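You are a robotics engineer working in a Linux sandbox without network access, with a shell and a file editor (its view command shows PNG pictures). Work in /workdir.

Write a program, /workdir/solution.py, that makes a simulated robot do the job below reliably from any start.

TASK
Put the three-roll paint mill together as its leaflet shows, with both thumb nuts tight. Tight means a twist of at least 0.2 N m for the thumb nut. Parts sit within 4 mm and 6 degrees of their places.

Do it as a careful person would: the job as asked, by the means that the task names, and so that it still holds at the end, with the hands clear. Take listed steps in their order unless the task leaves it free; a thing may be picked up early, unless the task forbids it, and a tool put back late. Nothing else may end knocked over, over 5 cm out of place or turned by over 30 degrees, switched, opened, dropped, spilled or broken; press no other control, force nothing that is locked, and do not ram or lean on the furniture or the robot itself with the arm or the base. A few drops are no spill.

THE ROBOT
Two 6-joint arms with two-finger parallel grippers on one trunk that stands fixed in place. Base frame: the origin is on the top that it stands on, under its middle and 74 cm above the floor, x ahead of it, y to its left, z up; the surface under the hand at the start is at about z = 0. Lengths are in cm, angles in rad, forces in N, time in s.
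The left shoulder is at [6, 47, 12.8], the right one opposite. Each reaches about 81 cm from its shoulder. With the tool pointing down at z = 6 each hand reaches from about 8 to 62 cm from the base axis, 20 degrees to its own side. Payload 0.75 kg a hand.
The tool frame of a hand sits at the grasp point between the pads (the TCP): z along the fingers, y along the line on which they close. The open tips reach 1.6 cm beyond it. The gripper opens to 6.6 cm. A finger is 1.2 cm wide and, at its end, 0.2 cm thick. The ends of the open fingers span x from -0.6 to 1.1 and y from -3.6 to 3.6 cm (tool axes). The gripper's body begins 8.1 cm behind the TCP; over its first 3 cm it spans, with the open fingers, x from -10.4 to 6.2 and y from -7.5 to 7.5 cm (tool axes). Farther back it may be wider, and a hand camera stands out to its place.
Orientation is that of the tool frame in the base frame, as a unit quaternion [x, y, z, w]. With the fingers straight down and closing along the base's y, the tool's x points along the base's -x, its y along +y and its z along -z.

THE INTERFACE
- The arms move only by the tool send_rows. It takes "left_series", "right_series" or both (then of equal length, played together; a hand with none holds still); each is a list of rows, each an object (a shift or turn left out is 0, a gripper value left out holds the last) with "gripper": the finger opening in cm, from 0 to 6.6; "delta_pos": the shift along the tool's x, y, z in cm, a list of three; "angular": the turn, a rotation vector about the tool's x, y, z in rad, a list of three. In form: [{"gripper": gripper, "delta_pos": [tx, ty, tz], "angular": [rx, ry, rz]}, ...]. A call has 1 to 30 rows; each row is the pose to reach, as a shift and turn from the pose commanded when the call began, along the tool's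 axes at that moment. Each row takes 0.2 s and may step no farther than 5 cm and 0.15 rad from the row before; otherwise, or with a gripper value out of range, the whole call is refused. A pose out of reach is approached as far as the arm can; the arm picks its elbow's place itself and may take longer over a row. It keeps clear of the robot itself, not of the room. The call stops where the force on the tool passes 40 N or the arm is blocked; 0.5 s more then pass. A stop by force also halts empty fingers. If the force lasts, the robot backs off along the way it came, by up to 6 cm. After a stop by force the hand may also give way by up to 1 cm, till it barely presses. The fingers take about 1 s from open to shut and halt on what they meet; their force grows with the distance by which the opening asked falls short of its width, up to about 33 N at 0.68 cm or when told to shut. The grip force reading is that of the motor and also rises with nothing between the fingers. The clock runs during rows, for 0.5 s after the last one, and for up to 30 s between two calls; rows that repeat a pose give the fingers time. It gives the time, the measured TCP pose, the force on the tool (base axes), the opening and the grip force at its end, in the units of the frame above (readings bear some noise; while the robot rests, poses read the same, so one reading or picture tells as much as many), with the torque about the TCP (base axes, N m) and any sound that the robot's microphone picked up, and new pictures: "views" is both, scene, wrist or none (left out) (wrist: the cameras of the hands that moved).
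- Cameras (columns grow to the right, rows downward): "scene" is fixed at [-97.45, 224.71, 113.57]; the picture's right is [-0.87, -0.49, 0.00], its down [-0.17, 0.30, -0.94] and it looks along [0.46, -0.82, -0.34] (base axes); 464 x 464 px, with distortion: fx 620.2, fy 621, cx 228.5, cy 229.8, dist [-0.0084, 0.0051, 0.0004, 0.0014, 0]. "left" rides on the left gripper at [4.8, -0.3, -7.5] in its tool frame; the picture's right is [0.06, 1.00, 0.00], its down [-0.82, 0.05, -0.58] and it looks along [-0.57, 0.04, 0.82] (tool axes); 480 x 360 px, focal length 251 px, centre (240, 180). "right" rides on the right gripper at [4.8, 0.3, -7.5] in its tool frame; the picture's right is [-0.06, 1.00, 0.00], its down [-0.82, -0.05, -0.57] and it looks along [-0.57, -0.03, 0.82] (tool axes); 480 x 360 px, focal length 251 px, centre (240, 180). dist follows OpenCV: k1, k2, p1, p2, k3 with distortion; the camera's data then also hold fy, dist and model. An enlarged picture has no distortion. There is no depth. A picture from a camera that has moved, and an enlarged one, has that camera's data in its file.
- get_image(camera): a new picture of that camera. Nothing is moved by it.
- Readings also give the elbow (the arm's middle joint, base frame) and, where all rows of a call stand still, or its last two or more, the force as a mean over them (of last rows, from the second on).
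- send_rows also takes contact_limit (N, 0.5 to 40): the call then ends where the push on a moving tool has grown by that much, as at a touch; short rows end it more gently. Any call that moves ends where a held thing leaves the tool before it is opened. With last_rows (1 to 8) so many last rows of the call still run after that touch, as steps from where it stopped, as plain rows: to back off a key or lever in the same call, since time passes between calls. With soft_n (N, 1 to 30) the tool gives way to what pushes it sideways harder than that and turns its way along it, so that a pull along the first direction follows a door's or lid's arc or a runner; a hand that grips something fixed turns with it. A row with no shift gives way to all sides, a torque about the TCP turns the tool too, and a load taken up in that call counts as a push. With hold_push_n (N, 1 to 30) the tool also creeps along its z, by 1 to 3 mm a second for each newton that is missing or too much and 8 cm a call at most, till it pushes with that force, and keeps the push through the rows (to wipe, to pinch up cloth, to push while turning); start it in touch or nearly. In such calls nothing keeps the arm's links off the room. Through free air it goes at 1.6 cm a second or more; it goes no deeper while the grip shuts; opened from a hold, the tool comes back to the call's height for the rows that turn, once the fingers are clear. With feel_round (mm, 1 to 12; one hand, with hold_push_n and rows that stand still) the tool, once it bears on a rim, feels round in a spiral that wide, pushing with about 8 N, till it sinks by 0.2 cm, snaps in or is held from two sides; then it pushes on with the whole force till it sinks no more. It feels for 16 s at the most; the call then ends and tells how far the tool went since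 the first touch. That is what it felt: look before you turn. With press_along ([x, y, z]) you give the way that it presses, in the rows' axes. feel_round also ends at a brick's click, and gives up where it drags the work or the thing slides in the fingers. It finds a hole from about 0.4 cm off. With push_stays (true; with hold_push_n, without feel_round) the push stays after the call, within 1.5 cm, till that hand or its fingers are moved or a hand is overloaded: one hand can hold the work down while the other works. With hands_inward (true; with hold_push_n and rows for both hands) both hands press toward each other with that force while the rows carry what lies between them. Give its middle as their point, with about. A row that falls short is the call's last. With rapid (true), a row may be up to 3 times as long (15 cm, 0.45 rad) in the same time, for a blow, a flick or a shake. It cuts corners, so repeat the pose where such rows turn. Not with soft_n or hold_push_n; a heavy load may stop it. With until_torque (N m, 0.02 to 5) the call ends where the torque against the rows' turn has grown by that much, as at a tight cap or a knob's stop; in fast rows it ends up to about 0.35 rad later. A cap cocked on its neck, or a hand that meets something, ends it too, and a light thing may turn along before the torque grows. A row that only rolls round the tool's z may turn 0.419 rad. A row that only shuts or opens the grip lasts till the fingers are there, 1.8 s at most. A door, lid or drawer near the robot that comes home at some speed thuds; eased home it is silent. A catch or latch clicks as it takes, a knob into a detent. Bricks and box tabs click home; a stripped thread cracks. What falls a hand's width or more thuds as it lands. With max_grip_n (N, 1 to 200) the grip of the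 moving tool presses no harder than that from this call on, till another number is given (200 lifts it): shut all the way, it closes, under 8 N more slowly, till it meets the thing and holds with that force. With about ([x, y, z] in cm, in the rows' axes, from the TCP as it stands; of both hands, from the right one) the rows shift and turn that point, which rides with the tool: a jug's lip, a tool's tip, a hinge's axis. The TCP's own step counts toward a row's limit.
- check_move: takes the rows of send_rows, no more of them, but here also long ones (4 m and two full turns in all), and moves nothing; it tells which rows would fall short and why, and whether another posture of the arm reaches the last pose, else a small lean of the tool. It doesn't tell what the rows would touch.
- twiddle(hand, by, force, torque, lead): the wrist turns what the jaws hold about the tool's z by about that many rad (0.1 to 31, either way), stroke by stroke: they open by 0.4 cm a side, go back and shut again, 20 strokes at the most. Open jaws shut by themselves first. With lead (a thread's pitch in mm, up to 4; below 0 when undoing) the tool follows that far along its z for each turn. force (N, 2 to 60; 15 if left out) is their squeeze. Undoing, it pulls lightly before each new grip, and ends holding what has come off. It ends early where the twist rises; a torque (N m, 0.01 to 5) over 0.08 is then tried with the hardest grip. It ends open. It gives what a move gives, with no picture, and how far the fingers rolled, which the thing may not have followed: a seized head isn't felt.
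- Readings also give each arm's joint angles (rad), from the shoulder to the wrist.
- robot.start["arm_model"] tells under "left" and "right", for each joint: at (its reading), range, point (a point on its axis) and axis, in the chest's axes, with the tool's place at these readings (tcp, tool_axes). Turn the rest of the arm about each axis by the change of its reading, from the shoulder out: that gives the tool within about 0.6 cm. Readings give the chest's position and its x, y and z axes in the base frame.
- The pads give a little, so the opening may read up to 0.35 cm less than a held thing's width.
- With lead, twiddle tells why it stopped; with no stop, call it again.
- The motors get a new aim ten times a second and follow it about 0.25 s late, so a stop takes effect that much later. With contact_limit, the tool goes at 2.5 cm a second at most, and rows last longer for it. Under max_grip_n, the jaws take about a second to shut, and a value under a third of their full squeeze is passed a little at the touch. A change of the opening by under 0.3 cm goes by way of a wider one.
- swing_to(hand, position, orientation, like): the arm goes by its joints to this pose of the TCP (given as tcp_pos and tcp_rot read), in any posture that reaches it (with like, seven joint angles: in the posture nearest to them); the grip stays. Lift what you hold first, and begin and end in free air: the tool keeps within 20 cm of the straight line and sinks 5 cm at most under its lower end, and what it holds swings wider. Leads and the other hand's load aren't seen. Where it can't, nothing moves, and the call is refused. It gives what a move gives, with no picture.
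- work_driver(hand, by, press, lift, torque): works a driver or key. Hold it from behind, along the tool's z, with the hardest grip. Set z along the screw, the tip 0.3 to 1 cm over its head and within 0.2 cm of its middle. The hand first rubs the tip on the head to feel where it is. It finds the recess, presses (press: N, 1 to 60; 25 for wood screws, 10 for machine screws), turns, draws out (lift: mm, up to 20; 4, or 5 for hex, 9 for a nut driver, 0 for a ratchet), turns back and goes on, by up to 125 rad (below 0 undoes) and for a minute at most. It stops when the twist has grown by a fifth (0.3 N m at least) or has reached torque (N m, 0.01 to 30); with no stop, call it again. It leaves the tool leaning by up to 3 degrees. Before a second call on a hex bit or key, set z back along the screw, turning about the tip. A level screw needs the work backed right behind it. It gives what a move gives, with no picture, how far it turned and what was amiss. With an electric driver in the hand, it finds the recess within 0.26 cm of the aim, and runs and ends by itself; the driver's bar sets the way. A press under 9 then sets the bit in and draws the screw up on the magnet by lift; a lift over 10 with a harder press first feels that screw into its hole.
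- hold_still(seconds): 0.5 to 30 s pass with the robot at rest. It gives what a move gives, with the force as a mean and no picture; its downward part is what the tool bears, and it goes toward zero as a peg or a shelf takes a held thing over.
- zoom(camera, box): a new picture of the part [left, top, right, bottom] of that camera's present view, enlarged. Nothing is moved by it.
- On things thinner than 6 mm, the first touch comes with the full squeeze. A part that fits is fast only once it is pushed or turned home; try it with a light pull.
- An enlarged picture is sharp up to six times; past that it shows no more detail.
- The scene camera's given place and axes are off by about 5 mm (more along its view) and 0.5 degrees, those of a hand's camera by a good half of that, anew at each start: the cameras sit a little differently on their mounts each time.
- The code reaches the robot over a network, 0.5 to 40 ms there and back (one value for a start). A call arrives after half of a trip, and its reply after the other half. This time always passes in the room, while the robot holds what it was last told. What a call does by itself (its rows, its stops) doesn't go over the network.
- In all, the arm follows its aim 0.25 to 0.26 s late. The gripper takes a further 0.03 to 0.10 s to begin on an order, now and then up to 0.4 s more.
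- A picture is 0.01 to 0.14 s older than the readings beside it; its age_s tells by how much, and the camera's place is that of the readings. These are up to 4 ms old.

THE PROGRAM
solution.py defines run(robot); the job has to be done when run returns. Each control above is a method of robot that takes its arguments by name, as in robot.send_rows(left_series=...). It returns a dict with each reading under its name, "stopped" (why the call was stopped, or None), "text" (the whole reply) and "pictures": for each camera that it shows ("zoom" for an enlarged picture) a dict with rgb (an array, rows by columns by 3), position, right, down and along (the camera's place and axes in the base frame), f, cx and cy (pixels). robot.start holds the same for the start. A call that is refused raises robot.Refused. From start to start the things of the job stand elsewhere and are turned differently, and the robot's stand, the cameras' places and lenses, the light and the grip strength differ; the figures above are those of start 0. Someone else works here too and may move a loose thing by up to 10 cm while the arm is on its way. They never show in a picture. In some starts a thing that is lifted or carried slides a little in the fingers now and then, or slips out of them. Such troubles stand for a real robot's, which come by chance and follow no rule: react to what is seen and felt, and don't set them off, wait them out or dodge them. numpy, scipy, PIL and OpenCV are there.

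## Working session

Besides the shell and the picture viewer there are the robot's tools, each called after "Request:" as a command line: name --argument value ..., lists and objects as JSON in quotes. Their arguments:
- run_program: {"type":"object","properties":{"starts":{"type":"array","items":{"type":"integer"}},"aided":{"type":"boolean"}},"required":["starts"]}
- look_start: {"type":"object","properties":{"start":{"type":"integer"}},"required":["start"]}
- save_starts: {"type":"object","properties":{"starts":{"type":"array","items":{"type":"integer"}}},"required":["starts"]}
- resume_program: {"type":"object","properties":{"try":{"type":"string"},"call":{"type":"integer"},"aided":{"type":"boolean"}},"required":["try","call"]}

Start 0 reads:
time: 0.0
left_tcp_pos: [33.97, 9.56, 25.81]
left_tcp_rot: [0.003, 1.0, 0.009, -0.007]
left_wrist_force: [-0.2, 0.3, -0.6]
left_wrist_torque: [-0.01, -0.01, -0.02]
left_grip_width: 6.59
left_gripper_force: 0.1
left_joint angles: [0.929, 0.452, 0.0, 0.829, 0.0, 1.885, 0.923]
left_elbow: [17.11, 32.2, 37.2]
right_tcp_pos: [29.34, -19.73, 26.06]
right_tcp_rot: [-0.003, 1.0, -0.006, -0.006]
right_wrist_force: [-0.4, -0.5, -1.1]
right_wrist_torque: [0.01, 0.01, 0.03]
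right_grip_width: 6.59
right_gripper_force: 0.0
right_joint angles: [0.862, 0.016, 0.0, 1.443, 0.002, 1.7, 0.857]
right_elbow: [10.2, -42.12, 42.7]
chest position: [-0.0, -0.02, 12.81]
chest axes: [[1.0, 0.0, 0.0], [0.0, 1.0, 0.0], [0.0, 0.0, 1.0]]
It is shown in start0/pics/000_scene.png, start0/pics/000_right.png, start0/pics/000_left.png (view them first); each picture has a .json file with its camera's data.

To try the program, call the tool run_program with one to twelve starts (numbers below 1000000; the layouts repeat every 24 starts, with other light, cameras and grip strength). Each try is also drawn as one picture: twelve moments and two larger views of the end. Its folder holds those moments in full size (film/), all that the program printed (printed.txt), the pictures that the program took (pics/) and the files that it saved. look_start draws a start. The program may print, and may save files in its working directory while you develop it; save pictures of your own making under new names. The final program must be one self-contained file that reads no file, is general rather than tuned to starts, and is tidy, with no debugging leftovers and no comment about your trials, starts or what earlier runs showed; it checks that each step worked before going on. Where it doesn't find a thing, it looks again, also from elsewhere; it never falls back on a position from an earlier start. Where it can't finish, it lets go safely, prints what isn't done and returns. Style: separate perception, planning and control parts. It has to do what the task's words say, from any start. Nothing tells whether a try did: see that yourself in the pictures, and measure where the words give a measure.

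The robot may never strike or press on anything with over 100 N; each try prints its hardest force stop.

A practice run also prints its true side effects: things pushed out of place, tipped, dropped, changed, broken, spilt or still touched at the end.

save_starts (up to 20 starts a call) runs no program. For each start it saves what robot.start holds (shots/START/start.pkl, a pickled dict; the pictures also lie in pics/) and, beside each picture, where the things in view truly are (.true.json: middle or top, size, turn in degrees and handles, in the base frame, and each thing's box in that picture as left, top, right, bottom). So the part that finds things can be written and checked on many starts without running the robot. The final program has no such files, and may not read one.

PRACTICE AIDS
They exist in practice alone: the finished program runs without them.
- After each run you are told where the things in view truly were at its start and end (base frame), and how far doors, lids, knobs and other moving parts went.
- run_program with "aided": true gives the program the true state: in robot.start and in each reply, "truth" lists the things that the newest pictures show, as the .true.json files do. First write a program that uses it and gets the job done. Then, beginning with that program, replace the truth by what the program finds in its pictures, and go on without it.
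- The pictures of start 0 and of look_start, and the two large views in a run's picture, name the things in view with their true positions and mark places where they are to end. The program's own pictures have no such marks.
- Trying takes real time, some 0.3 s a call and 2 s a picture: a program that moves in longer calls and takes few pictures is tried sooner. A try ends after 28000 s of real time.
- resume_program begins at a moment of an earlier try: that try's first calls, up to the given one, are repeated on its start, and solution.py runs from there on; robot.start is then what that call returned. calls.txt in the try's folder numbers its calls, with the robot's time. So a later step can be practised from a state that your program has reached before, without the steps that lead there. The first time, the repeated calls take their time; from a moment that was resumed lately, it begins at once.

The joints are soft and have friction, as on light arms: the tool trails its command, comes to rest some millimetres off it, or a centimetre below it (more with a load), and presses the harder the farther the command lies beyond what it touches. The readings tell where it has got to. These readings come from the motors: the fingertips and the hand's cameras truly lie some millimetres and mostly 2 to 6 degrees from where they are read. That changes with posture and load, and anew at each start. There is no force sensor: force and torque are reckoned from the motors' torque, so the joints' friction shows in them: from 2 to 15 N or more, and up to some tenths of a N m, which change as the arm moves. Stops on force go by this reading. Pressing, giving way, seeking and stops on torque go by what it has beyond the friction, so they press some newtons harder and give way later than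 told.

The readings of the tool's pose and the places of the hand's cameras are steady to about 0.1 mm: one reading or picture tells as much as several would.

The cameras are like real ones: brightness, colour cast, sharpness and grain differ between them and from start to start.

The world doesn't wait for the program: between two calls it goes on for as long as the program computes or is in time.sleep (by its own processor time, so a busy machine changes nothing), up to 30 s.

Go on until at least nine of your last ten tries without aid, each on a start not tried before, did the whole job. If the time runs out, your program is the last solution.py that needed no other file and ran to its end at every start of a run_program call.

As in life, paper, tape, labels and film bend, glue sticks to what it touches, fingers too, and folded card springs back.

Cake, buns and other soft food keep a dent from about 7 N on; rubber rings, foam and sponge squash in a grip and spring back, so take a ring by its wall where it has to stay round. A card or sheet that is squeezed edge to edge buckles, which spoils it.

```bash
cd /workdir; ls -laR . | head -50; cat start0/pics/*.json; nproc; free -g; python3 -V; pip list 2>/dev/null
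```

```text
.:
total 16
drwxr-xr-x  4 agent agent 4096 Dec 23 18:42 .
drwxr-xr-x 22 root  root  4096 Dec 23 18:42 ..
drwxr-xr-x  2 agent agent 4096 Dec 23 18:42 pics
drwxr-xr-x  3 agent agent 4096 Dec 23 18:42 start0

./pics:
total 8
drwxr-xr-x 2 agent agent 4096 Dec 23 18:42 .
drwxr-xr-x 4 agent agent 4096 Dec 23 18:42 ..

./start0:
total 12
drwxr-xr-x 3 agent agent 4096 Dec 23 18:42 .
drwxr-xr-x 4 agent agent 4096 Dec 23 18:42 ..
drwxr-xr-x 2 agent agent 4096 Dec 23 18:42 pics

./start0/pics:
total 764
drwxr-xr-x 2 agent agent   4096 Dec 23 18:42 .
drwxr-xr-x 3 agent agent   4096 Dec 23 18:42 ..
-rw-r--r-- 1 agent agent    191 Jan  1  1970 000_left.json
-rw-r--r-- 1 agent agent 258897 Jan  1  1970 000_left.png
-rw-r--r-- 1 agent agent    198 Jan  1  1970 000_right.json
-rw-r--r-- 1 agent agent 219553 Jan  1  1970 000_right.png
-rw-r--r-- 1 agent agent    277 Jan  1  1970 000_scene.json
-rw-r--r-- 1 agent agent 275009 Jan  1  1970 000_scene.png
{"position": [29.3, 9.23, 33.42], "right": [-0.0554, 0.9983, 0.0173], "down": [0.8244, 0.036, 0.5648], "along": [0.5633, 0.0455, -0.825], "f": 250.7, "cx": 240.0, "cy": 180.0, "age_s": 0.044}{"position": [24.69, -19.36, 33.68], "right": [0.0548, 0.9984, -0.0142], "down": [0.8237, -0.0372, 0.5659], "along": [0.5644, -0.0428, -0.8244], "f": 250.7, "cx": 240.0, "cy": 180.0, "age_s": 0.038}{"position": [-97.45, 224.71, 113.57], "right": [-0.8736, -0.4866, 0.0], "down": [-0.1666, 0.2992, -0.9395], "along": [0.4572, -0.8208, -0.3424], "f": 620.2, "cx": 228.5, "cy": 229.8, "fy": 621.0, "dist": [-0.0084, 0.0051, 0.0004, 0.0014, 0], "model": "radial", "age_s": 0.031}2
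               total        used        free      shared  buff/cache   available
Mem:               3           0           3           0           0           3
Swap:              0           0           0
Python 3.13.15
```

View /workdir/start0/pics/000_scene.png

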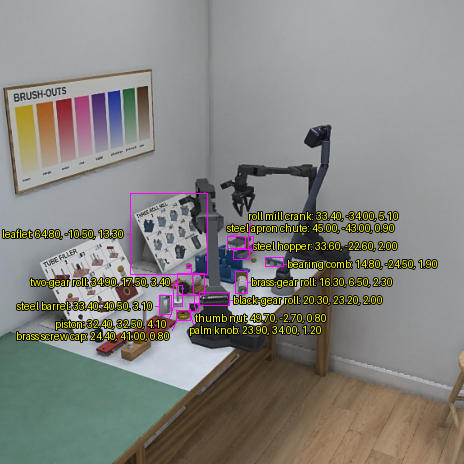

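View /workdir/start0/pics/000_right.png

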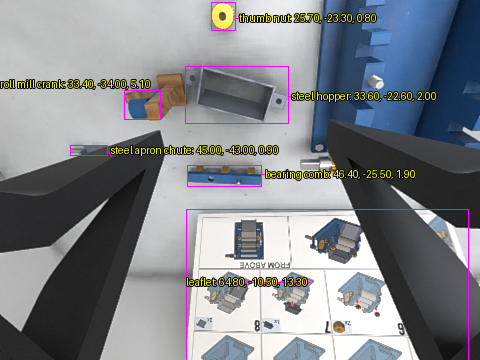

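View /workdir/start0/pics/000_left.png

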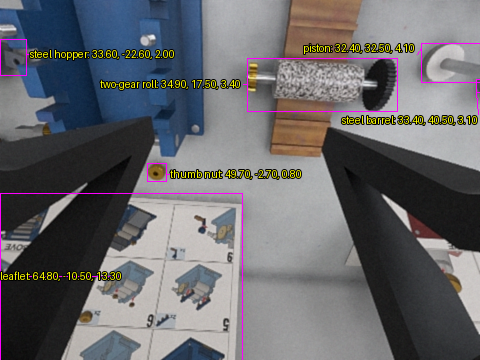

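Request:
save_starts --starts '[0,1,2,3,4,5,6,7,8,9,10,11,12,13,14,15,16,17,18,19]'

```text
shots/0: start.pkl, pics/000_scene.true.json, pics/000_right.true.json, pics/000_left.true.json
shots/1: start.pkl, pics/000_scene.true.json, pics/000_right.true.json, pics/000_left.true.json
shots/2: start.pkl, pics/000_scene.true.json, pics/000_right.true.json, pics/000_left.true.json
shots/3: start.pkl, pics/000_scene.true.json, pics/000_right.true.json, pics/000_left.true.json
shots/4: start.pkl, pics/000_scene.true.json, pics/000_right.true.json, pics/000_left.true.json
shots/5: start.pkl, pics/000_scene.true.json, pics/000_right.true.json, pics/000_left.true.json
shots/6: start.pkl, pics/000_scene.true.json, pics/000_right.true.json, pics/000_left.true.json
shots/7: start.pkl, pics/000_scene.true.json, pics/000_right.true.json, pics/000_left.true.json
shots/8: start.pkl, pics/000_scene.true.json, pics/000_right.true.json, pics/000_left.true.json
shots/9: start.pkl, pics/000_scene.true.json, pics/000_right.true.json, pics/000_left.true.json
shots/10: start.pkl, pics/000_scene.true.json, pics/000_right.true.json, pics/000_left.true.json
shots/11: start.pkl, pics/000_scene.true.json, pics/000_right.true.json, pics/000_left.true.json
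shots/12: start.pkl, pics/000_scene.true.json, pics/000_right.true.json, pics/000_left.true.json
shots/13: start.pkl, pics/000_scene.true.json, pics/000_right.true.json, pics/000_left.true.json
shots/14: start.pkl, pics/000_scene.true.json, pics/000_right.true.json, pics/000_left.true.json
shots/15: start.pkl, pics/000_scene.true.json, pics/000_right.true.json, pics/000_left.true.json
shots/16: start.pkl, pics/000_scene.true.json, pics/000_right.true.json, pics/000_left.true.json
shots/17: start.pkl, pics/000_scene.true.json, pics/000_right.true.json, pics/000_left.true.json
shots/18: start.pkl, pics/000_scene.true.json, pics/000_right.true.json, pics/000_left.true.json
shots/19: start.pkl, pics/000_scene.true.json, pics/000_right.true.json, pics/000_left.true.json
```

Request:
look_start --start 1

```text
time: 0.0
left_tcp_pos: [28.55, 4.12, 25.85]
left_tcp_rot: [0.004, 1.0, 0.01, -0.005]
left_wrist_force: [0.0, -1.4, -0.3]
left_wrist_torque: [0.02, 0.0, 0.01]
left_grip_width: 6.6
left_gripper_force: 0.0
left_joint angles: [1.087, 0.553, 0.0, 0.656, 0.002, 1.955, 1.079]
left_elbow: [15.7, 28.6, 35.19]
right_tcp_pos: [29.54, -19.5, 28.77]
right_tcp_rot: [-0.002, 1.0, -0.006, -0.005]
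right_wrist_force: [-0.1, 0.3, -0.6]
right_wrist_torque: [0.03, 0.01, -0.04]
right_grip_width: 6.6
right_gripper_force: 0.1
right_joint angles: [0.862, 0.04, 0.0, 1.323, 0.002, 1.796, 0.857]
right_elbow: [10.7, -41.6, 42.51]
chest position: [-0.0, -0.01, 12.8]
chest axes: [[1.0, 0.0004, 0.0], [-0.0004, 1.0, 0.0], [0.0, 0.0, 1.0]]
pictures: runs/002_start1/pics/000_scene.png, runs/002_start1/pics/000_right.png, runs/002_start1/pics/000_left.png
```

```bash
cd /workdir; ls -R shots/0 runs; for f in shots/0/pics/*.true.json; do echo $f; cat $f; echo; done; python3 -c "
import pickle
d=pickle.load(open('shots/0/start.pkl','rb'))
for k,v in d.items():
    if k!='pictures': print(k, v)
    else:
        for c,p in v.items(): print(c,{a:(b if a!='rgb' else b.shape) for a,b in p.items()})
import numpy, scipy, cv2, PIL
print(numpy.__version__, scipy.__version__, cv2.__version__, PIL.__version__)
"
```

```text
runs:
002_start1

runs/002_start1:
pics

runs/002_start1/pics:
000_left.json
000_left.png
000_right.json
000_right.png
000_scene.json
000_scene.png

shots/0:
pics
start.pkl

shots/0/pics:
000_left.json
000_left.png
000_left.true.json
000_right.json
000_right.png
000_right.true.json
000_scene.json
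000_scene.png
000_scene.true.json
shots/0/pics/000_left.true.json
{"time_s": 0.0, "things": [{"name": "two-gear roll", "centre": [34.9, 17.5, 3.4], "size": [15.4, 5.3, 5.3], "yaw": -90.0, "tilt": 0, "foot_top_z": [0.8, 6.0], "box": [247, 58, 397, 111]}, {"name": "brass-gear roll", "centre": [16.3, 6.5, 2.3], "size": [14.3, 5.3, 5.3], "yaw": -59.0, "tilt": 8, "foot_top_z": [-1.1, 5.6]}, {"name": "black-gear roll", "centre": [20.3, 23.2, 2.0], "size": [14.3, 4.0, 4.0], "yaw": -116.0, "tilt": 0, "foot_top_z": [0.0, 4.0]}, {"name": "bearing comb", "centre": [14.8, -24.5, 1.9], "size": [1.6, 11.2, 3.8], "yaw": -96.0, "tilt": 0, "foot_top_z": [0.0, 3.8]}, {"name": "bearing comb", "centre": [46.4, -25.5, 1.9], "size": [1.6, 11.2, 3.8], "yaw": -5.0, "tilt": 0, "foot_top_z": [0.0, 3.8]}, {"name": "steel hopper", "centre": [33.6, -22.6, 2.0], "size": [13.0, 4.6, 4.0], "yaw": -108.0, "tilt": 0, "foot_top_z": [0.0, 4.0], "box": [0, 39, 26, 75]}, {"name": "steel apron chute", "centre": [45.0, -43.0, 0.9], "size": [13.2, 7.8, 1.8], "yaw": 86.0, "tilt": 0, "foot_top_z": [0.0, 1.8]}, {"name": "roll mill crank", "centre": [33.4, -34.0, 5.1], "size": [6.4, 2.2, 4.8], "yaw": 90.0, "tilt": 90, "foot_top_z": [1.9, 8.4]}, {"name": "thumb nut", "centre": [49.7, -2.7, 0.8], "size": [2.6, 2.6, 1.5], "yaw": 137.0, "tilt": 0, "foot_top_z": [0.0, 1.5], "box": [147, 163, 166, 181]}, {"name": "thumb nut", "centre": [25.7, -23.3, 0.8], "size": [2.6, 2.6, 1.5], "yaw": 88.0, "tilt": 0, "foot_top_z": [0.0, 1.5]}, {"name": "piston", "centre": [32.4, 32.5, 4.1], "size": [3.9, 3.9, 8.2], "yaw": -90.0, "tilt": 0, "foot_top_z": [0.0, 8.2], "box": [421, 43, 480, 82]}, {"name": "palm knob", "centre": [23.9, 34.0, 1.2], "size": [3.6, 3.6, 2.4], "yaw": 90.0, "tilt": 0, "foot_top_z": [0.0, 2.5]}, {"name": "steel barrel",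 "centre": [33.4, 40.5, 3.1], "size": [4.6, 4.6, 6.2], "yaw": -90.0, "tilt": 0, "foot_top_z": [0.0, 6.2], "box": [476, 79, 480, 92]}, {"name": "leaflet", "centre": [64.8, -10.5, 13.3], "size": [42.0, 19.3, 26.5], "yaw": -90.0, "tilt": 0, "foot_top_z": [0.0, 26.5], "box": [0, 193, 242, 360]}, {"name": "brass screw cap", "centre": [24.4, 41.0, 0.8], "size": [5.6, 5.6, 1.5], "yaw": 90.0, "tilt": 0, "foot_top_z": [0.0, 1.5]}]}
shots/0/pics/000_right.true.json
{"time_s": 0.0, "things": [{"name": "two-gear roll", "centre": [34.9, 17.5, 3.4], "size": [15.4, 5.3, 5.3], "yaw": -90.0, "tilt": 0, "foot_top_z": [0.8, 6.0]}, {"name": "brass-gear roll", "centre": [16.3, 6.5, 2.3], "size": [14.3, 5.3, 5.3], "yaw": -59.0, "tilt": 8, "foot_top_z": [-1.1, 5.6]}, {"name": "black-gear roll", "centre": [20.3, 23.2, 2.0], "size": [14.3, 4.0, 4.0], "yaw": -116.0, "tilt": 0, "foot_top_z": [0.0, 4.0]}, {"name": "bearing comb", "centre": [14.8, -24.5, 1.9], "size": [1.6, 11.2, 3.8], "yaw": -96.0, "tilt": 0, "foot_top_z": [0.0, 3.8]}, {"name": "bearing comb", "centre": [46.4, -25.5, 1.9], "size": [1.6, 11.2, 3.8], "yaw": -5.0, "tilt": 0, "foot_top_z": [0.0, 3.8], "box": [187, 165, 261, 186]}, {"name": "steel hopper", "centre": [33.6, -22.6, 2.0], "size": [13.0, 4.6, 4.0], "yaw": -108.0, "tilt": 0, "foot_top_z": [0.0, 4.0], "box": [185, 66, 288, 123]}, {"name": "steel apron chute", "centre": [45.0, -43.0, 0.9], "size": [13.2, 7.8, 1.8], "yaw": 86.0, "tilt": 0, "foot_top_z": [0.0, 1.8], "box": [70, 145, 107, 155]}, {"name": "roll mill crank", "centre": [33.4, -34.0, 5.1], "size": [6.4, 2.2, 4.8], "yaw": 90.0, "tilt": 90, "foot_top_z": [1.9, 8.4], "box": [124, 90, 160, 119]}, {"name": "thumb nut", "centre": [49.7, -2.7, 0.8], "size": [2.6, 2.6, 1.5], "yaw": 137.0, "tilt": 0, "foot_top_z": [0.0, 1.5]},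 {"name": "thumb nut", "centre": [25.7, -23.3, 0.8], "size": [2.6, 2.6, 1.5], "yaw": 88.0, "tilt": 0, "foot_top_z": [0.0, 1.5], "box": [211, 2, 235, 30]}, {"name": "piston", "centre": [32.4, 32.5, 4.1], "size": [3.9, 3.9, 8.2], "yaw": -90.0, "tilt": 0, "foot_top_z": [0.0, 8.2]}, {"name": "palm knob", "centre": [23.9, 34.0, 1.2], "size": [3.6, 3.6, 2.4], "yaw": 90.0, "tilt": 0, "foot_top_z": [0.0, 2.5]}, {"name": "steel barrel", "centre": [33.4, 40.5, 3.1], "size": [4.6, 4.6, 6.2], "yaw": -90.0, "tilt": 0, "foot_top_z": [0.0, 6.2]}, {"name": "leaflet", "centre": [64.8, -10.5, 13.3], "size": [42.0, 19.3, 26.5], "yaw": -90.0, "tilt": 0, "foot_top_z": [0.0, 26.5], "box": [186, 209, 468, 360]}, {"name": "brass screw cap", "centre": [24.4, 41.0, 0.8], "size": [5.6, 5.6, 1.5], "yaw": 90.0, "tilt": 0, "foot_top_z": [0.0, 1.5]}]}
shots/0/pics/000_scene.true.json
{"time_s": 0.0, "things": [{"name": "two-gear roll", "centre": [34.9, 17.5, 3.4], "size": [15.4, 5.3, 5.3], "yaw": -90.0, "tilt": 0, "foot_top_z": [0.8, 6.0], "box": [177, 273, 204, 295]}, {"name": "brass-gear roll", "centre": [16.3, 6.5, 2.3], "size": [14.3, 5.3, 5.3], "yaw": -59.0, "tilt": 8, "foot_top_z": [-1.1, 5.6], "box": [235, 271, 247, 293]}, {"name": "black-gear roll", "centre": [20.3, 23.2, 2.0], "size": [14.3, 4.0, 4.0], "yaw": -116.0, "tilt": 0, "foot_top_z": [0.0, 4.0], "box": [199, 292, 229, 305]}, {"name": "bearing comb", "centre": [14.8, -24.5, 1.9], "size": [1.6, 11.2, 3.8], "yaw": -96.0, "tilt": 0, "foot_top_z": [0.0, 3.8], "box": [265, 257, 283, 266]}, {"name": "bearing comb", "centre": [46.4, -25.5, 1.9], "size": [1.6, 11.2, 3.8], "yaw": -5.0, "tilt": 0, "foot_top_z": [0.0, 3.8]}, {"name": "steel hopper", "centre": [33.6, -22.6, 2.0], "size": [13.0, 4.6, 4.0], "yaw": -108.0, "tilt": 0, "foot_top_z": [0.0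, 4.0], "box": [233, 249, 249, 259]}, {"name": "steel apron chute", "centre": [45.0, -43.0, 0.9], "size": [13.2, 7.8, 1.8], "yaw": 86.0, "tilt": 0, "foot_top_z": [0.0, 1.8], "box": [227, 236, 245, 248]}, {"name": "roll mill crank", "centre": [33.4, -34.0, 5.1], "size": [6.4, 2.2, 4.8], "yaw": 90.0, "tilt": 90, "foot_top_z": [1.9, 8.4], "box": [248, 236, 253, 249]}, {"name": "thumb nut", "centre": [49.7, -2.7, 0.8], "size": [2.6, 2.6, 1.5], "yaw": 137.0, "tilt": 0, "foot_top_z": [0.0, 1.5], "box": [186, 264, 191, 268]}, {"name": "thumb nut", "centre": [25.7, -23.3, 0.8], "size": [2.6, 2.6, 1.5], "yaw": 88.0, "tilt": 0, "foot_top_z": [0.0, 1.5]}, {"name": "piston", "centre": [32.4, 32.5, 4.1], "size": [3.9, 3.9, 8.2], "yaw": -90.0, "tilt": 0, "foot_top_z": [0.0, 8.2], "box": [173, 285, 182, 306]}, {"name": "palm knob", "centre": [23.9, 34.0, 1.2], "size": [3.6, 3.6, 2.4], "yaw": 90.0, "tilt": 0, "foot_top_z": [0.0, 2.5], "box": [189, 303, 198, 311]}, {"name": "steel barrel", "centre": [33.4, 40.5, 3.1], "size": [4.6, 4.6, 6.2], "yaw": -90.0, "tilt": 0, "foot_top_z": [0.0, 6.2], "box": [159, 295, 171, 314]}, {"name": "leaflet", "centre": [64.8, -10.5, 13.3], "size": [42.0, 19.3, 26.5], "yaw": -90.0, "tilt": 0, "foot_top_z": [0.0, 26.5], "box": [130, 193, 207, 274]}, {"name": "brass screw cap", "centre": [24.4, 41.0, 0.8], "size": [5.6, 5.6, 1.5], "yaw": 90.0, "tilt": 0, "foot_top_z": [0.0, 1.5], "box": [176, 310, 190, 320]}]}
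stopped None
text time: 0.0
left_tcp_pos: [33.97, 9.56, 25.81]
left_tcp_rot: [0.003, 1.0, 0.009, -0.007]
left_wrist_force: [-0.2, 0.3, -0.6]
left_wrist_torque: [-0.01, -0.01, -0.02]
left_grip_width: 6.59
left_gripper_force: 0.1
left_joint angles: [0.929, 0.452, 0.0, 0.829, 0.0, 1.885, 0.923]
left_elbow: [17.11, 32.2, 37.2]
right_tcp_pos: [29.34, -19.73, 26.06]
right_tcp_rot: [-0.003, 1.0, -0.006, -0.006]
right_wrist_force: [-0.4, -0.5, -1.1]
right_wrist_torque: [0.01, 0.01, 0.03]
right_grip_width: 6.59
right_gripper_force: 0.0
right_joint angles: [0.862, 0.016, 0.0, 1.443, 0.002, 1.7, 0.857]
right_elbow: [10.2, -42.12, 42.7]
chest position: [-0.0, -0.02, 12.81]
chest axes: [[1.0, 0.0, 0.0], [0.0, 1.0, 0.0], [0.0, 0.0, 1.0]]
time 0.0
left_tcp_pos [33.97, 9.56, 25.81]
left_tcp_rot [0.003, 1.0, 0.009, -0.007]
left_wrist_force [-0.2, 0.3, -0.6]
left_wrist_torque [-0.01, -0.01, -0.02]
left_grip_width 6.59
left_gripper_force 0.1
left_joint angles [0.929, 0.452, 0.0, 0.829, 0.0, 1.885, 0.923]
left_elbow [17.11, 32.2, 37.2]
right_tcp_pos [29.34, -19.73, 26.06]
right_tcp_rot [-0.003, 1.0, -0.006, -0.006]
right_wrist_force [-0.4, -0.5, -1.1]
right_wrist_torque [0.01, 0.01, 0.03]
right_grip_width 6.59
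right_gripper_force 0.0
right_joint angles [0.862, 0.016, 0.0, 1.443, 0.002, 1.7, 0.857]
right_elbow [10.2, -42.12, 42.7]
chest position [-0.0, -0.02, 12.81]
chest axes [[1.0, 0.0, 0.0], [0.0, 1.0, 0.0], [0.0, 0.0, 1.0]]
scene {'position': array([-97.45, 224.71, 113.57]), 'right': array([-0.8736, -0.4866,  0.    ]), 'down': array([-0.1666,  0.2992, -0.9395]), 'along': array([ 0.4572, -0.8208, -0.3424]), 'f': 620.2, 'cx': 228.5, 'cy': 229.8, 'fy': 621.0, 'dist': array([-0.0084,  0.0051,  0.0004,  0.0014,  0.    ]), 'model': 'radial', 'age_s': 0.031, 'rgb': (464, 464, 3)}
right {'position': array([ 24.69, -19.36,  33.68]), 'right': array([ 0.0548,  0.9984, -0.0142]), 'down': array([ 0.8237, -0.0372,  0.5659]), 'along': array([ 0.5644, -0.0428, -0.8244]), 'f': 250.7, 'cx': 240.0, 'cy': 180.0, 'age_s': 0.038, 'rgb': (360, 480, 3)}
left {'position': array([29.3 ,  9.23, 33.42]), 'right': array([-0.0554,  0.9983,  0.0173]), 'down': array([0.8244, 0.036 , 0.5648]), 'along': array([ 0.5633,  0.0455, -0.825 ]), 'f': 250.7, 'cx': 240.0, 'cy': 180.0, 'age_s': 0.044, 'rgb': (360, 480, 3)}
arm_model {'left': {'at': [0.92869, 0.45187, 0.0, 0.82851, 0.0007, 1.88443, 0.92345], 'range': [[-3.05433, 3.05433], [-1.81514, 1.22173], [0.0, 0.0], [0.03491, 3.10669], [-3.05433, 3.05433], [-1.8326, 2.19911], [-3.05433, 3.05433]], 'point': [[6.0, 47.0, -4.8], [6.0, 47.0, 0.0], [6.0, 47.0, 0.0], [17.05, 32.22, 24.39], [28.53, 16.87, 30.12], [34.26, 9.2, 32.99], [34.11, 9.39, 22.51]], 'axis': [[0.0, 0.0, -1.0], [0.8009, 0.5988, 0.0], [0.0, 0.0, 0.0], [0.8009, 0.5988, 0.0], [-0.5737, 0.7673, -0.2864], [0.801, 0.5986, -0.0007], [0.0145, -0.0181, 0.9997]], 'slides': [False, False, False, False, False, False, False], 'tcp': [33.98, 9.56, 13.02], 'tool_axes': [[-0.9999, 0.0046, 0.0138], [0.0048, 0.9998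, 0.0181], [-0.0137, 0.0181, -0.9997]]}, 'right': {'at': [0.86167, 0.01606, 0.0, 1.44269, 0.00227, 1.70065, 0.85661], 'range': [[-3.05433, 3.05433], [-1.81514, 1.22173], [0.0, 0.0], [0.03491, 3.10669], [-3.05433, 3.05433], [-1.8326, 2.19911], [-3.05433, 3.05433]], 'point': [[6.0, -47.0, -4.8], [6.0, -47.0, 0.0], [6.0, -47.0, 0.0], [10.19, -42.11, 29.9], [23.13, -27.03, 32.14], [29.6, -19.49, 33.25], [29.47, -19.62, 22.78]], 'axis': [[0.0, 0.0, 1.0], [-0.7589, 0.6512, 0.0], [0.0, 0.0, 0.0], [-0.7589, 0.6512, 0.0], [0.6471, 0.7542, 0.1117], [-0.7591, 0.651, 0.0022], [-0.0133, -0.0122, -0.9998]], 'slides': [False, False, False, False, False, False, False], 'tcp': [29.35, -19.73, 13.28], 'tool_axes': [[-0.9999, -0.0044, 0.0125], [-0.0046, 0.9999, -0.0121], [-0.0125, -0.0121, -0.9998]]}}
2.3.5 1.16.1 4.12.0 12.3.0
```

View /workdir/runs/002_start1/pics/000_scene.png

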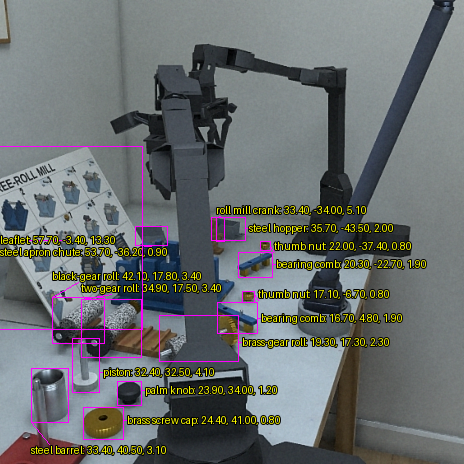

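```bash
cd /workdir; python3 -c "
import json,pickle,numpy as np
from PIL import Image
for s in range(20):
    t=json.load(open(f'shots/{s}/pics/000_scene.true.json'))['things']
    d=pickle.load(open(f'shots/{s}/start.pkl','rb'))
    print('==',s, d['left_tcp_pos'], d['right_tcp_pos'], d['pictures']['scene']['position'], d['pictures']['scene']['f'], d['pictures']['left']['f'], d['pictures']['right']['f'])
    print('; '.join(f\"{x['name'][:12]} {x['centre']} {x['yaw']:.0f}/{x['tilt']}\" for x in t if x['name'] not in('piston','palm knob','steel barrel','brass screw cap')))
ims=[np.array(Image.open(f'shots/{s}/pics/000_scene.png').convert('RGB').resize((464,464))) for s in range(20)]
Image.fromarray(np.vstack([np.hstack(ims[i*4:i*4+4]) for i in range(3)])).save('/tmp/m0.png')
"
```

```text
== 0 [33.97, 9.56, 25.81] [29.34, -19.73, 26.06] [-97.45 224.71 113.57] 620.2 250.7 250.7
two-gear rol [34.9, 17.5, 3.4] -90/0; brass-gear r [16.3, 6.5, 2.3] -59/8; black-gear r [20.3, 23.2, 2.0] -116/0; bearing comb [14.8, -24.5, 1.9] -96/0; bearing comb [46.4, -25.5, 1.9] -5/0; steel hopper [33.6, -22.6, 2.0] -108/0; steel apron  [45.0, -43.0, 0.9] 86/0; roll mill cr [33.4, -34.0, 5.1] 90/90; thumb nut [49.7, -2.7, 0.8] 137/0; thumb nut [25.7, -23.3, 0.8] 88/0; leaflet [64.8, -10.5, 13.3] -90/0
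== 1 [28.55, 4.12, 25.85] [29.54, -19.5, 28.77] [-17.28 107.82  55.58] 620.2 250.7 250.7
two-gear rol [34.9, 17.5, 3.4] -90/0; brass-gear r [19.3, 17.3, 2.3] -128/3; black-gear r [42.1, 17.8, 3.4] -90/0; bearing comb [20.3, -22.7, 1.9] 158/0; bearing comb [16.7, 4.8, 1.9] 65/0; steel hopper [35.7, -43.5, 2.0] 171/0; steel apron  [53.7, -36.2, 0.9] 120/0; roll mill cr [33.4, -34.0, 5.1] 90/90; thumb nut [22.0, -37.4, 0.8] 43/0; thumb nut [17.1, -6.7, 0.8] -86/0; leaflet [57.7, -3.4, 13.3] -88/0
== 2 [39.56, 47.17, 25.6] [32.17, -42.28, 26.18] [-15.23  32.04 146.25] 620.2 250.7 250.7
two-gear rol [18.5, 6.6, 2.3] 95/3; brass-gear r [50.7, 13.1, 2.3] 169/3; black-gear r [17.1, -8.4, 2.5] 7/10; bearing comb [20.2, -57.0, 1.9] -118/0; bearing comb [40.2, -49.8, 1.9] -146/0; steel hopper [47.8, -26.7, 2.0] 64/0; steel apron  [9.8, -21.8, 0.9] -92/0; roll mill cr [33.4, -44.0, 5.1] 90/90; thumb nut [22.2, -34.3, 0.8] 135/0; thumb nut [39.6, -36.8, 0.8] -167/0; leaflet [59.8, 43.0, 13.3] -90/0; tube socket [40.9, 62.0, 2.1] -90/0; yoke [33.4, 62.8, 1.6] -90/0
== 3 [39.57, 46.9, 25.37] [40.28, -37.68, 26.05] [-97.59 123.11  72.56] 620.2 250.7 250.7
two-gear rol [34.9, 17.5, 3.4] -90/0; brass-gear r [19.6, 8.4, 2.3] 63/3; black-gear r [32.9, -5.2, 3.2] 166/0; bearing comb [35.6, -20.7, 1.9] 9/0; bearing comb [15.9, -27.7, 1.9] 70/0; steel hopper [49.0, -26.3, 2.0] 120/0; steel apron  [48.2, -45.5, 0.9] -119/0; roll mill cr [33.4, -34.0, 5.1] 90/90; thumb nut [17.6, -7.4, 0.8] 0/0; thumb nut [21.9, -40.8, 0.8] 137/0; leaflet [59.8, 53.0, 13.3] -90/0; tube socket [40.9, 72.0, 2.1] -90/0; brass nozzle [23.9, 69.2, 2.9] -90/0
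== 4 [39.56, 46.87, 25.49] [35.54, -30.28, 26.04] [-42.58  79.25  49.82] 403.3 250.7 250.7
two-gear rol [34.9, 12.5, 3.4] -90/0; brass-gear r [20.2, 4.5, 2.3] -24/3; black-gear r [53.2, 6.7, 2.0] -96/161; bearing comb [22.1, -44.7, 1.9] 179/0; bearing comb [12.3, -11.1, 1.9] -62/0; steel hopper [46.9, -9.5, 2.0] -104/0; steel apron  [51.5, -52.0, 0.9] -117/0; roll mill cr [33.4, -39.0, 5.1] 90/90; thumb nut [14.2, -20.5, 0.8] -76/0; thumb nut [26.6, -20.5, 0.8] 121/0; leaflet [59.8, 48.0, 13.3] -90/0; tube socket [40.9, 67.0, 2.1] -90/0; brass nozzle [23.9, 64.2, 2.9] -90/0; yoke [33.4, 67.8, 1.6] -90/0; leaflet [64.0, -11.4, 13.3] -92/0
== 5 [39.56, 46.89, 25.41] [40.81, -34.9, 26.05] [  7.87 -19.1  112.69] 517.0 250.7 250.7
two-gear rol [34.9, 17.5, 3.4] -90/0; brass-gear r [11.7, -1.2, 2.3] -100/3; black-gear r [52.6, 14.2, 2.0] -78/161; bearing comb [18.4, -24.6, 1.9] -74/0; bearing comb [47.4, -30.8, 1.9] 32/0; steel hopper [45.1, -18.9, 2.0] 164/0; steel apron  [34.0, -40.9, 0.9] -120/0; roll mill cr [33.4, -34.0, 5.1] 90/90; thumb nut [27.8, -23.8, 0.8] 115/0; thumb nut [32.8, -17.5, 0.8] -47/0; leaflet [59.7, 53.0, 13.3] -90/0; tube socket [40.9, 72.0, 2.1] -90/0
== 6 [28.79, 2.38, 26.13] [36.61, -40.53, 26.12] [-33.18  58.07  44.07] 491.3 250.7 250.7
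two-gear rol [14.4, 17.2, 2.3] 56/3; brass-gear r [27.7, 17.0, 3.4] -90/0; black-gear r [42.1, 17.8, 3.4] -90/0; bearing comb [17.7, -1.4, 1.9] 47/0; bearing comb [23.5, -32.6, 1.9] 51/0; steel hopper [48.2, -19.6, 2.0] 95/0; steel apron  [38.4, -43.6, 0.9] -106/0; roll mill cr [33.4, -34.0, 5.1] 90/90; thumb nut [40.4, -27.3, 0.8] 25/0; thumb nut [20.2, -12.8, 0.8] 148/0; leaflet [64.3, -6.0, 13.3] -90/0
== 7 [39.6, 46.94, 28.2] [28.35, -21.21, 28.72] [-144.14  211.77  123.87] 620.2 250.7 250.7
two-gear rol [34.9, 17.5, 3.4] -90/0; brass-gear r [23.4, 11.0, 2.3] 153/83; black-gear r [47.8, 16.2, 2.0] 87/0; bearing comb [18.6, -20.7, 1.9] 130/0; bearing comb [17.0, -36.1, 1.9] 72/0; steel hopper [44.2, -22.6, 2.0] 113/0; steel apron  [46.5, -43.6, 0.9] 152/0; roll mill cr [33.4, -34.0, 5.1] 90/90; thumb nut [18.6, -3.3, 0.8] 15/0; thumb nut [28.9, -28.1, 0.8] 113/0; leaflet [59.7, 53.0, 13.3] -90/0; tube socket [40.9, 72.0, 2.1] -90/0; brass nozzle [23.9, 69.2, 2.9] -90/0
== 8 [39.57, 46.83, 25.35] [39.06, -36.97, 26.03] [  6.86  10.12 118.7 ] 411.5 250.7 250.7
two-gear rol [34.9, 17.5, 3.4] -90/0; brass-gear r [23.4, 11.1, 2.3] 122/3; black-gear r [46.2, 23.1, 2.0] -4/0; bearing comb [29.1, -24.7, 1.9] -166/0; bearing comb [19.1, -26.7, 1.9] 144/0; steel hopper [47.3, -13.4, 2.0] 89/0; steel apron  [42.6, -32.6, 0.9] -69/0; roll mill cr [33.4, -34.0, 5.1] 90/90; thumb nut [43.6, -46.7, 0.8] 133/0; thumb nut [35.7, -17.0, 0.8] -3/0; leaflet [59.8, 53.0, 13.3] -90/0; tube socket [40.9, 72.0, 2.1] -90/0
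== 9 [29.96, 47.03, 30.84] [35.19, -39.29, 31.35] [ 8.06 95.43 35.4 ] 458.3 250.7 250.7
two-gear rol [34.9, 17.5, 3.4] -90/0; brass-gear r [23.1, 7.5, 2.3] 17/3; black-gear r [42.1, 17.8, 3.4] -90/0; bearing comb [31.4, -24.5, 1.9] 21/0; bearing comb [5.9, -15.6, 1.9] 174/0; steel hopper [44.7, -30.4, 2.0] -67/0; steel apron  [21.5, -42.5, 0.9] 156/0; roll mill cr [33.4, -34.0, 5.1] 90/90; thumb nut [24.4, -33.0, 0.8] 122/0; thumb nut [17.7, -0.9, 0.8] 166/0; brass nozzle [23.9, 69.2, 2.9] -90/0; leaflet [59.8, 53.0, 13.3] -90/0
== 10 [30.02, 46.9, 32.42] [30.98, -28.12, 32.99] [ -6.88  14.47 149.62] 620.2 250.7 250.7
two-gear rol [43.0, 26.2, 2.3] 167/69; brass-gear r [20.4, 13.5, 2.3] 78/3; black-gear r [34.8, -2.4, 3.2] 12/0; bearing comb [40.2, -36.7, 1.9] -14/0; bearing comb [33.3, -48.4, 1.9] -104/0; steel hopper [42.2, -21.4, 2.0] 19/0; steel apron  [63.1, -39.4, 0.9] 138/0; roll mill cr [33.4, -34.0, 5.1] 90/90; thumb nut [49.6, -30.2, 0.8] -77/0; thumb nut [25.2, -38.3, 0.8] 168/0; brass nozzle [23.9, 69.2, 2.9] -90/0; leaflet [59.8, 53.0, 13.3] -90/0
== 11 [29.99, 47.07, 31.72] [27.51, -31.56, 32.38] [-0.23 94.55 52.29] 523.8 250.7 250.7
two-gear rol [11.2, -11.3, 2.3] -99/3; brass-gear r [14.5, 10.3, 2.3] 92/3; black-gear r [42.9, 4.4, 2.0] -174/0; bearing comb [52.8, -38.2, 1.9] 3/0; bearing comb [45.9, -51.2, 1.9] -150/0; steel hopper [38.3, -22.4, 2.0] 4/0; steel apron  [30.5, -44.5, 0.9] 68/0; roll mill cr [33.4, -39.0, 5.1] 90/90; thumb nut [30.2, -31.2, 0.8] -100/0; thumb nut [28.6, -25.0, 0.8] -103/0; brass nozzle [23.9, 64.2, 2.9] -90/0; empty paint  [23.9, 70.2, 4.5] -90/0
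== 12 [28.69, 2.64, 25.79] [29.56, -19.47, 26.09] [-43.66  91.59  56.78] 620.2 250.7 250.7
two-gear rol [13.0, 19.0, 2.3] -30/3; brass-gear r [22.5, 7.1, 2.3] -171/3; black-gear r [41.9, 9.0, 2.0] 18/0; bearing comb [38.4, -43.8, 1.9] 3/0; bearing comb [15.3, -18.2, 1.9] -38/0; steel hopper [44.7, -19.3, 2.0] 13/0; steel apron  [55.1, -33.5, 0.9] 15/0; roll mill cr [33.4, -34.0, 5.1] 90/90; thumb nut [29.7, -22.8, 0.8] 107/0; thumb nut [43.5, -31.5, 0.8] -157/0; leaflet [63.1, -2.0, 13.3] -91/0
== 13 [39.57, 46.89, 25.53] [36.48, -29.82, 26.05] [ 4.4  92.04 51.3 ] 620.2 250.7 250.7
two-gear rol [34.9, 17.5, 3.4] -90/0; brass-gear r [21.5, 8.2, 2.3] -3/3; black-gear r [47.1, 3.5, 2.0] 78/0; bearing comb [41.3, -24.9, 1.9] -22/0; bearing comb [25.3, -28.1, 1.9] 115/0; steel hopper [14.5, -14.8, 2.0] -34/0; steel apron  [42.2, -41.8, 0.9] 23/0; roll mill cr [33.4, -34.0, 5.1] 90/90; thumb nut [49.4, -29.7, 0.8] -93/0; thumb nut [25.0, -40.6, 0.8] 67/0; leaflet [59.8, 53.0, 13.3] -90/0; tube socket [40.9, 72.0, 2.1] -90/0; yoke [33.4, 72.8, 1.6] -90/0
== 14 [34.71, 6.27, 25.79] [33.63, -24.76, 26.05] [ -4.21  13.34 142.95] 620.2 250.7 250.7
two-gear rol [48.7, 13.1, 2.3] 86/3; brass-gear r [18.2, 10.7, 2.3] -67/8; black-gear r [33.4, 28.5, 2.0] -1/154; bearing comb [28.8, -26.3, 1.9] 59/0; bearing comb [42.6, -22.7, 1.9] -178/0; steel hopper [6.9, -24.9, 2.0] 117/0; steel apron  [42.0, -39.5, 0.9] 150/0; roll mill cr [33.4, -34.0, 5.1] 90/90; thumb nut [48.3, -24.9, 0.8] 60/0; thumb nut [18.3, -15.1, 0.8] -158/0; leaflet [63.8, 0.8, 13.3] -92/0
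== 15 [29.99, 47.15, 32.41] [29.14, -30.1, 33.8] [ -0.42 -26.63 118.52] 486.2 250.7 250.7
two-gear rol [34.9, 17.5, 3.4] -90/0; brass-gear r [23.1, 12.0, 2.3] 123/8; black-gear r [32.7, -4.2, 3.2] -29/0; bearing comb [48.5, -2.4, 1.9] 19/0; bearing comb [15.1, -11.8, 1.9] -38/0; steel hopper [44.1, -23.5, 2.0] -70/0; steel apron  [43.4, -42.6, 0.9] 114/0; roll mill cr [33.4, -34.0, 5.1] 90/90; thumb nut [17.9, -34.9, 0.8] -3/0; thumb nut [34.9, -17.4, 0.8] 93/0; brass nozzle [23.9, 69.2, 2.9] -90/0; leaflet [59.7, 53.0, 13.3] -90/0
== 16 [34.04, 9.32, 25.87] [31.16, -16.59, 28.15] [13.34 83.1  51.21] 485.2 250.7 250.7
two-gear rol [34.9, 17.5, 3.4] -90/0; brass-gear r [17.8, 15.3, 2.3] -165/98; black-gear r [42.1, 17.8, 3.4] -90/0; bearing comb [52.0, 3.0, 1.9] 11/0; bearing comb [17.9, -14.1, 1.9] -81/0; steel hopper [39.0, -22.1, 2.0] -116/0; steel apron  [60.8, -40.1, 0.9] -163/0; roll mill cr [33.4, -34.0, 5.1] 90/90; thumb nut [52.4, -14.8, 0.8] 98/0; thumb nut [34.1, -37.8, 0.8] -48/0; leaflet [65.4, -1.4, 13.3] -90/0
== 17 [39.66, 47.03, 28.36] [35.36, -31.25, 29.08] [  5.54  23.28 117.07] 505.4 250.7 250.7
two-gear rol [42.3, 9.6, 2.3] 168/3; brass-gear r [20.6, 14.8, 2.3] -103/3; black-gear r [51.1, 21.8, 2.0] -148/19; bearing comb [15.1, -15.0, 1.9] -147/0; bearing comb [54.2, -34.6, 1.9] 27/0; steel hopper [42.2, -25.4, 2.0] 119/0; steel apron  [49.7, -48.2, 0.9] -18/0; roll mill cr [33.4, -34.0, 5.1] 90/90; thumb nut [32.6, -45.7, 0.8] -82/0; thumb nut [19.9, -30.2, 0.8] 19/0; leaflet [59.8, 53.0, 13.3] -90/0; tube socket [40.9, 72.0, 2.1] -90/0
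== 18 [39.57, 46.82, 25.51] [34.43, -40.71, 26.17] [ 8.06 96.79 36.61] 620.2 250.7 250.7
two-gear rol [48.4, -6.0, 2.3] -78/3; brass-gear r [19.2, -6.1, 2.3] 93/20; black-gear r [44.3, 6.3, 2.0] 174/0; bearing comb [28.5, -24.1, 1.9] 137/0; bearing comb [32.6, -44.4, 1.9] -76/0; steel hopper [42.2, -22.5, 2.0] -155/0; steel apron  [55.0, -44.5, 0.9] 77/0; roll mill cr [33.4, -34.0, 5.1] 90/90; thumb nut [45.8, -40.5, 0.8] -16/0; thumb nut [19.5, -39.6, 0.8] -92/0; leaflet [59.8, 53.0, 13.3] -90/0; tube socket [40.9, 72.0, 2.1] -90/0; yoke [33.4, 72.8, 1.6] -90/0
== 19 [39.56, 46.89, 25.55] [37.7, -38.47, 26.13] [  1.86 -14.88 122.07] 459.7 250.7 250.7
two-gear rol [12.6, 15.6, 2.3] -136/3; brass-gear r [27.7, 17.0, 3.4] -90/0; black-gear r [42.2, 26.9, 2.0] -129/6; bearing comb [48.1, 6.4, 1.9] -7/0; bearing comb [21.5, -16.4, 1.9] -149/0; steel hopper [42.9, -24.8, 2.0] -77/0; steel apron  [38.7, -49.1, 0.9] -8/0; roll mill cr [33.4, -34.0, 5.1] 90/90; thumb nut [36.2, -38.2, 0.8] 10/0; thumb nut [49.8, -25.1, 0.8] -99/0; leaflet [59.8, 53.0, 13.3] -90/0; tube socket [40.9, 72.0, 2.1] -90/0
```

View /tmp/m0.png

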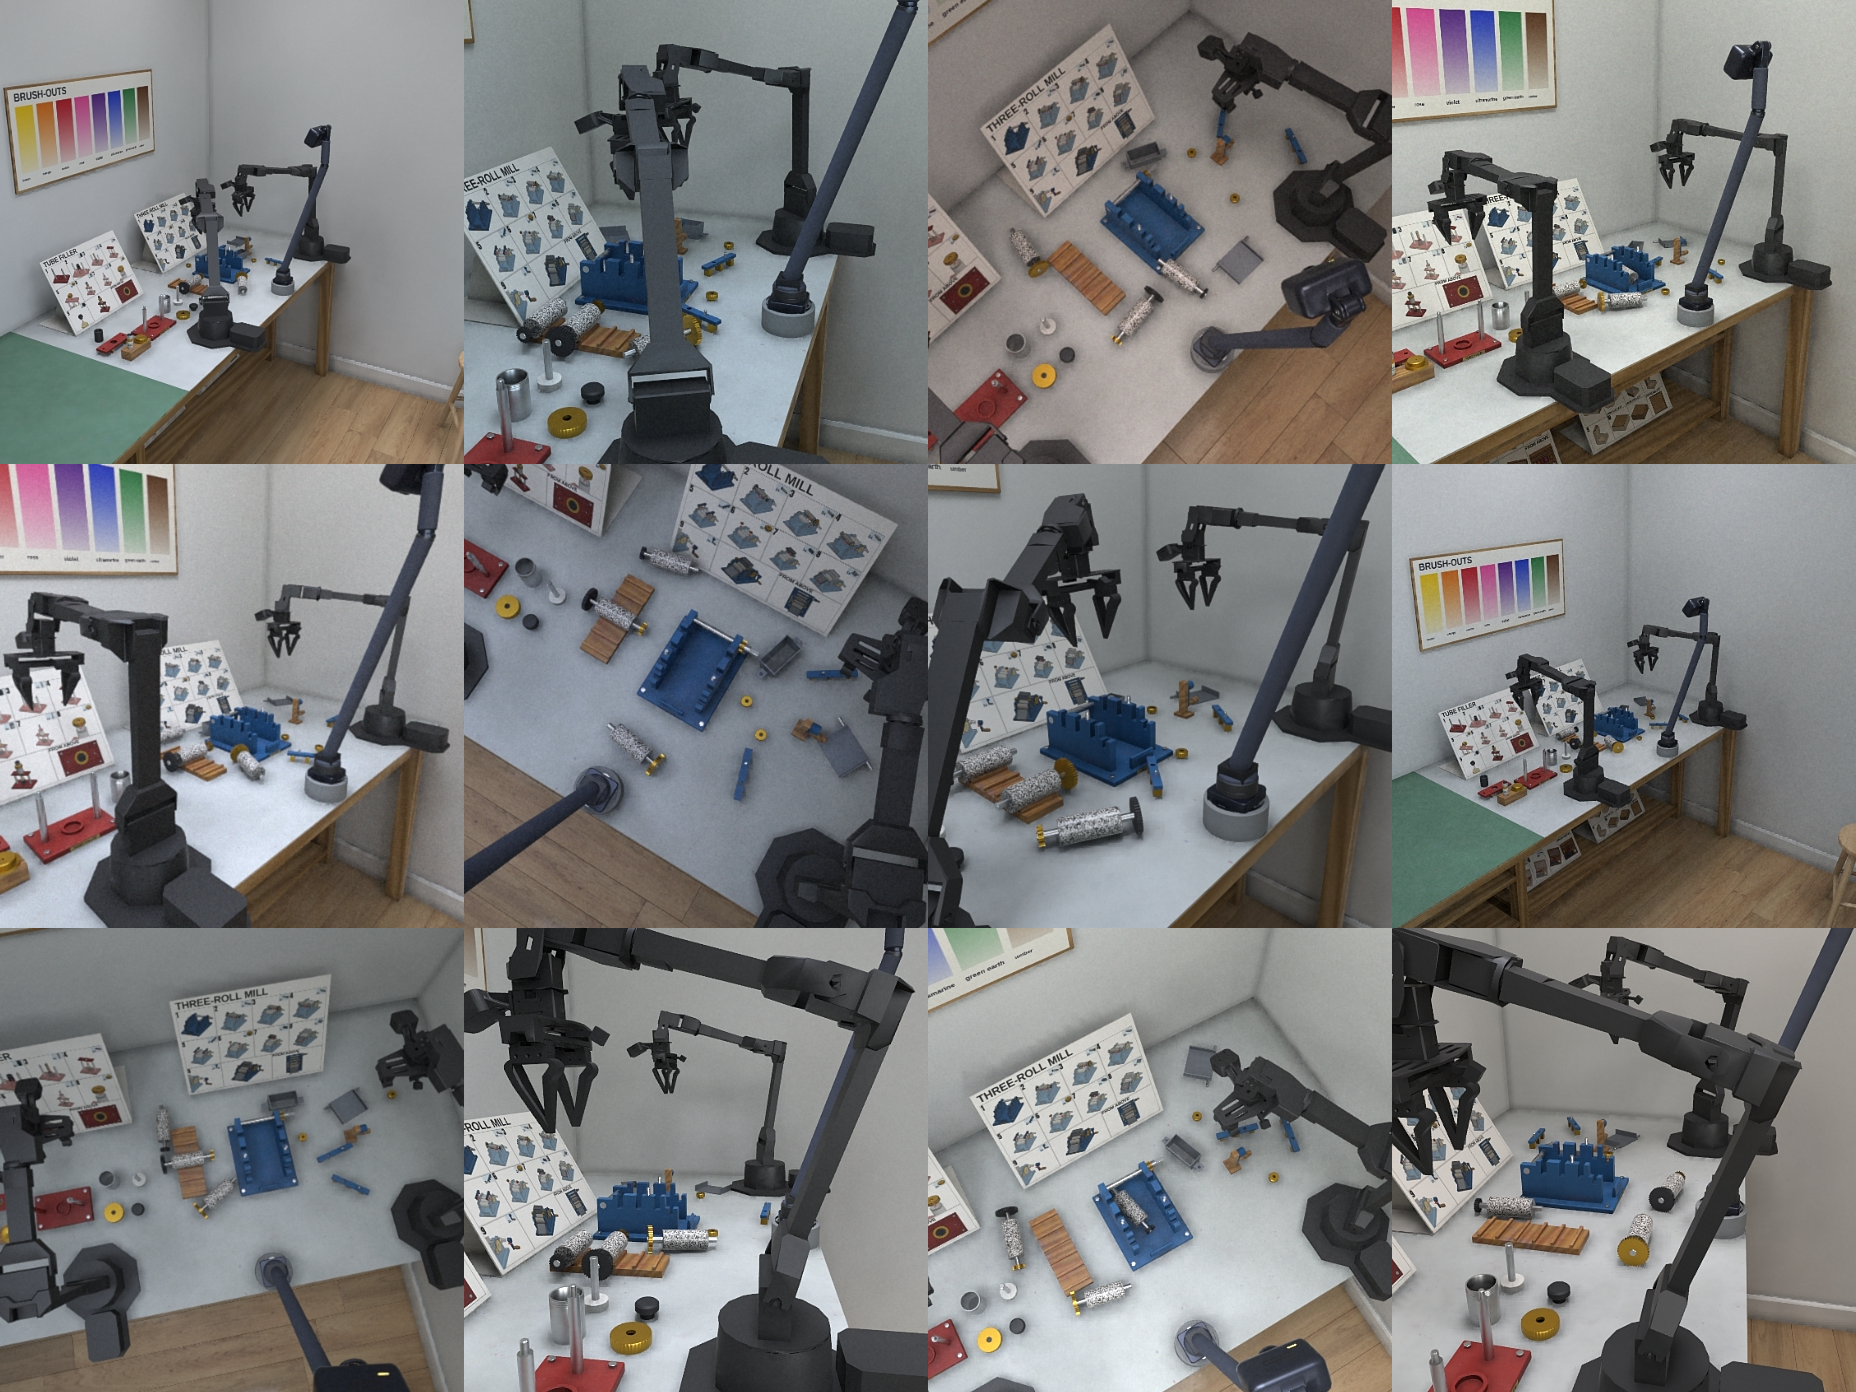

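```bash
mkdir -p /workdir/dev && cd /workdir && cat > dev/base.py <<'EOF'
import numpy as np, pickle, time
from scipy.spatial.transform import Rotation as Rot
DOWN = np.diag([-1.,1.,-1.])
def Rz(a): return Rot.from_rotvec([0,0,a]).as_matrix()
def Ry(a): return Rot.from_rotvec([0,a,0]).as_matrix()
def Rx(a): return Rot.from_rotvec([a,0,0]).as_matrix()
class Arm:
    def __init__(s, robot, hand):
        s.r=robot; s.h=hand
        st=robot.start
        s.p=np.array(st[hand+'_tcp_pos']); s.R=Rot.from_quat(st[hand+'_tcp_rot']).as_matrix()
        s.last=st
    def go(s,p,R,grip=None,step=3.0,astep=0.14,**kw):
        p=np.array(p,float)
        while True:
            d=s.R.T@(p-s.p); w=Rot.from_matrix(s.R.T@R).as_rotvec()
            n=max(1,int(np.ceil(max(np.linalg.norm(d)/step,np.linalg.norm(w)/astep))))
            m=min(n,30)
            rows=[]
            for i in range(1,m+1):
                row={'delta_pos':list(d*i/n),'angular':list(w*i/n)}
                if grip is not None: row['gripper']=grip
                rows.append(row)
            s.last=s.r.send_rows(**{s.h+'_series':rows},**kw)
            s.p=s.p+s.R@(d*m/n); s.R=s.R@Rot.from_rotvec(w*m/n).as_matrix()
            if s.last['stopped']: print('STOP',s.last['stopped'])
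            if m==n: break
        mp=np.array(s.last[s.h+'_tcp_pos']); mR=Rot.from_quat(s.last[s.h+'_tcp_rot']).as_matrix()
        print(s.h,'cmd',p.round(2),'meas',mp,'rot err',np.degrees(Rot.from_matrix(mR@R.T).as_rotvec()).round(2), 't',s.last['time'])
        return s.last
EOF
cat > dev/e1.py <<'EOF'
def run(robot):
    L=Arm(robot,'left'); R=Arm(robot,'right')
    L.go([30,35,26],DOWN)
    R.go([38,-10,24],Ry(-0.45)@DOWN)
    r=robot.get_image(camera='right'); print(r['text'])
    for y in (0,120,240):
        for x in (0,160,320):
            robot.zoom(camera='right',box=[x,y,x+160,y+120])
    R.go([33,-5,24],Ry(0.55)@DOWN)
    r=robot.get_image(camera='right')
    r=robot.zoom(camera='right',box=[120,60,360,240]); print(r['text']); print({k:(v if k!='rgb' else v.shape) for k,v in r['pictures']['zoom'].items()})
EOF
cat dev/base.py dev/e1.py > solution.py
```

```text
(no output)
```

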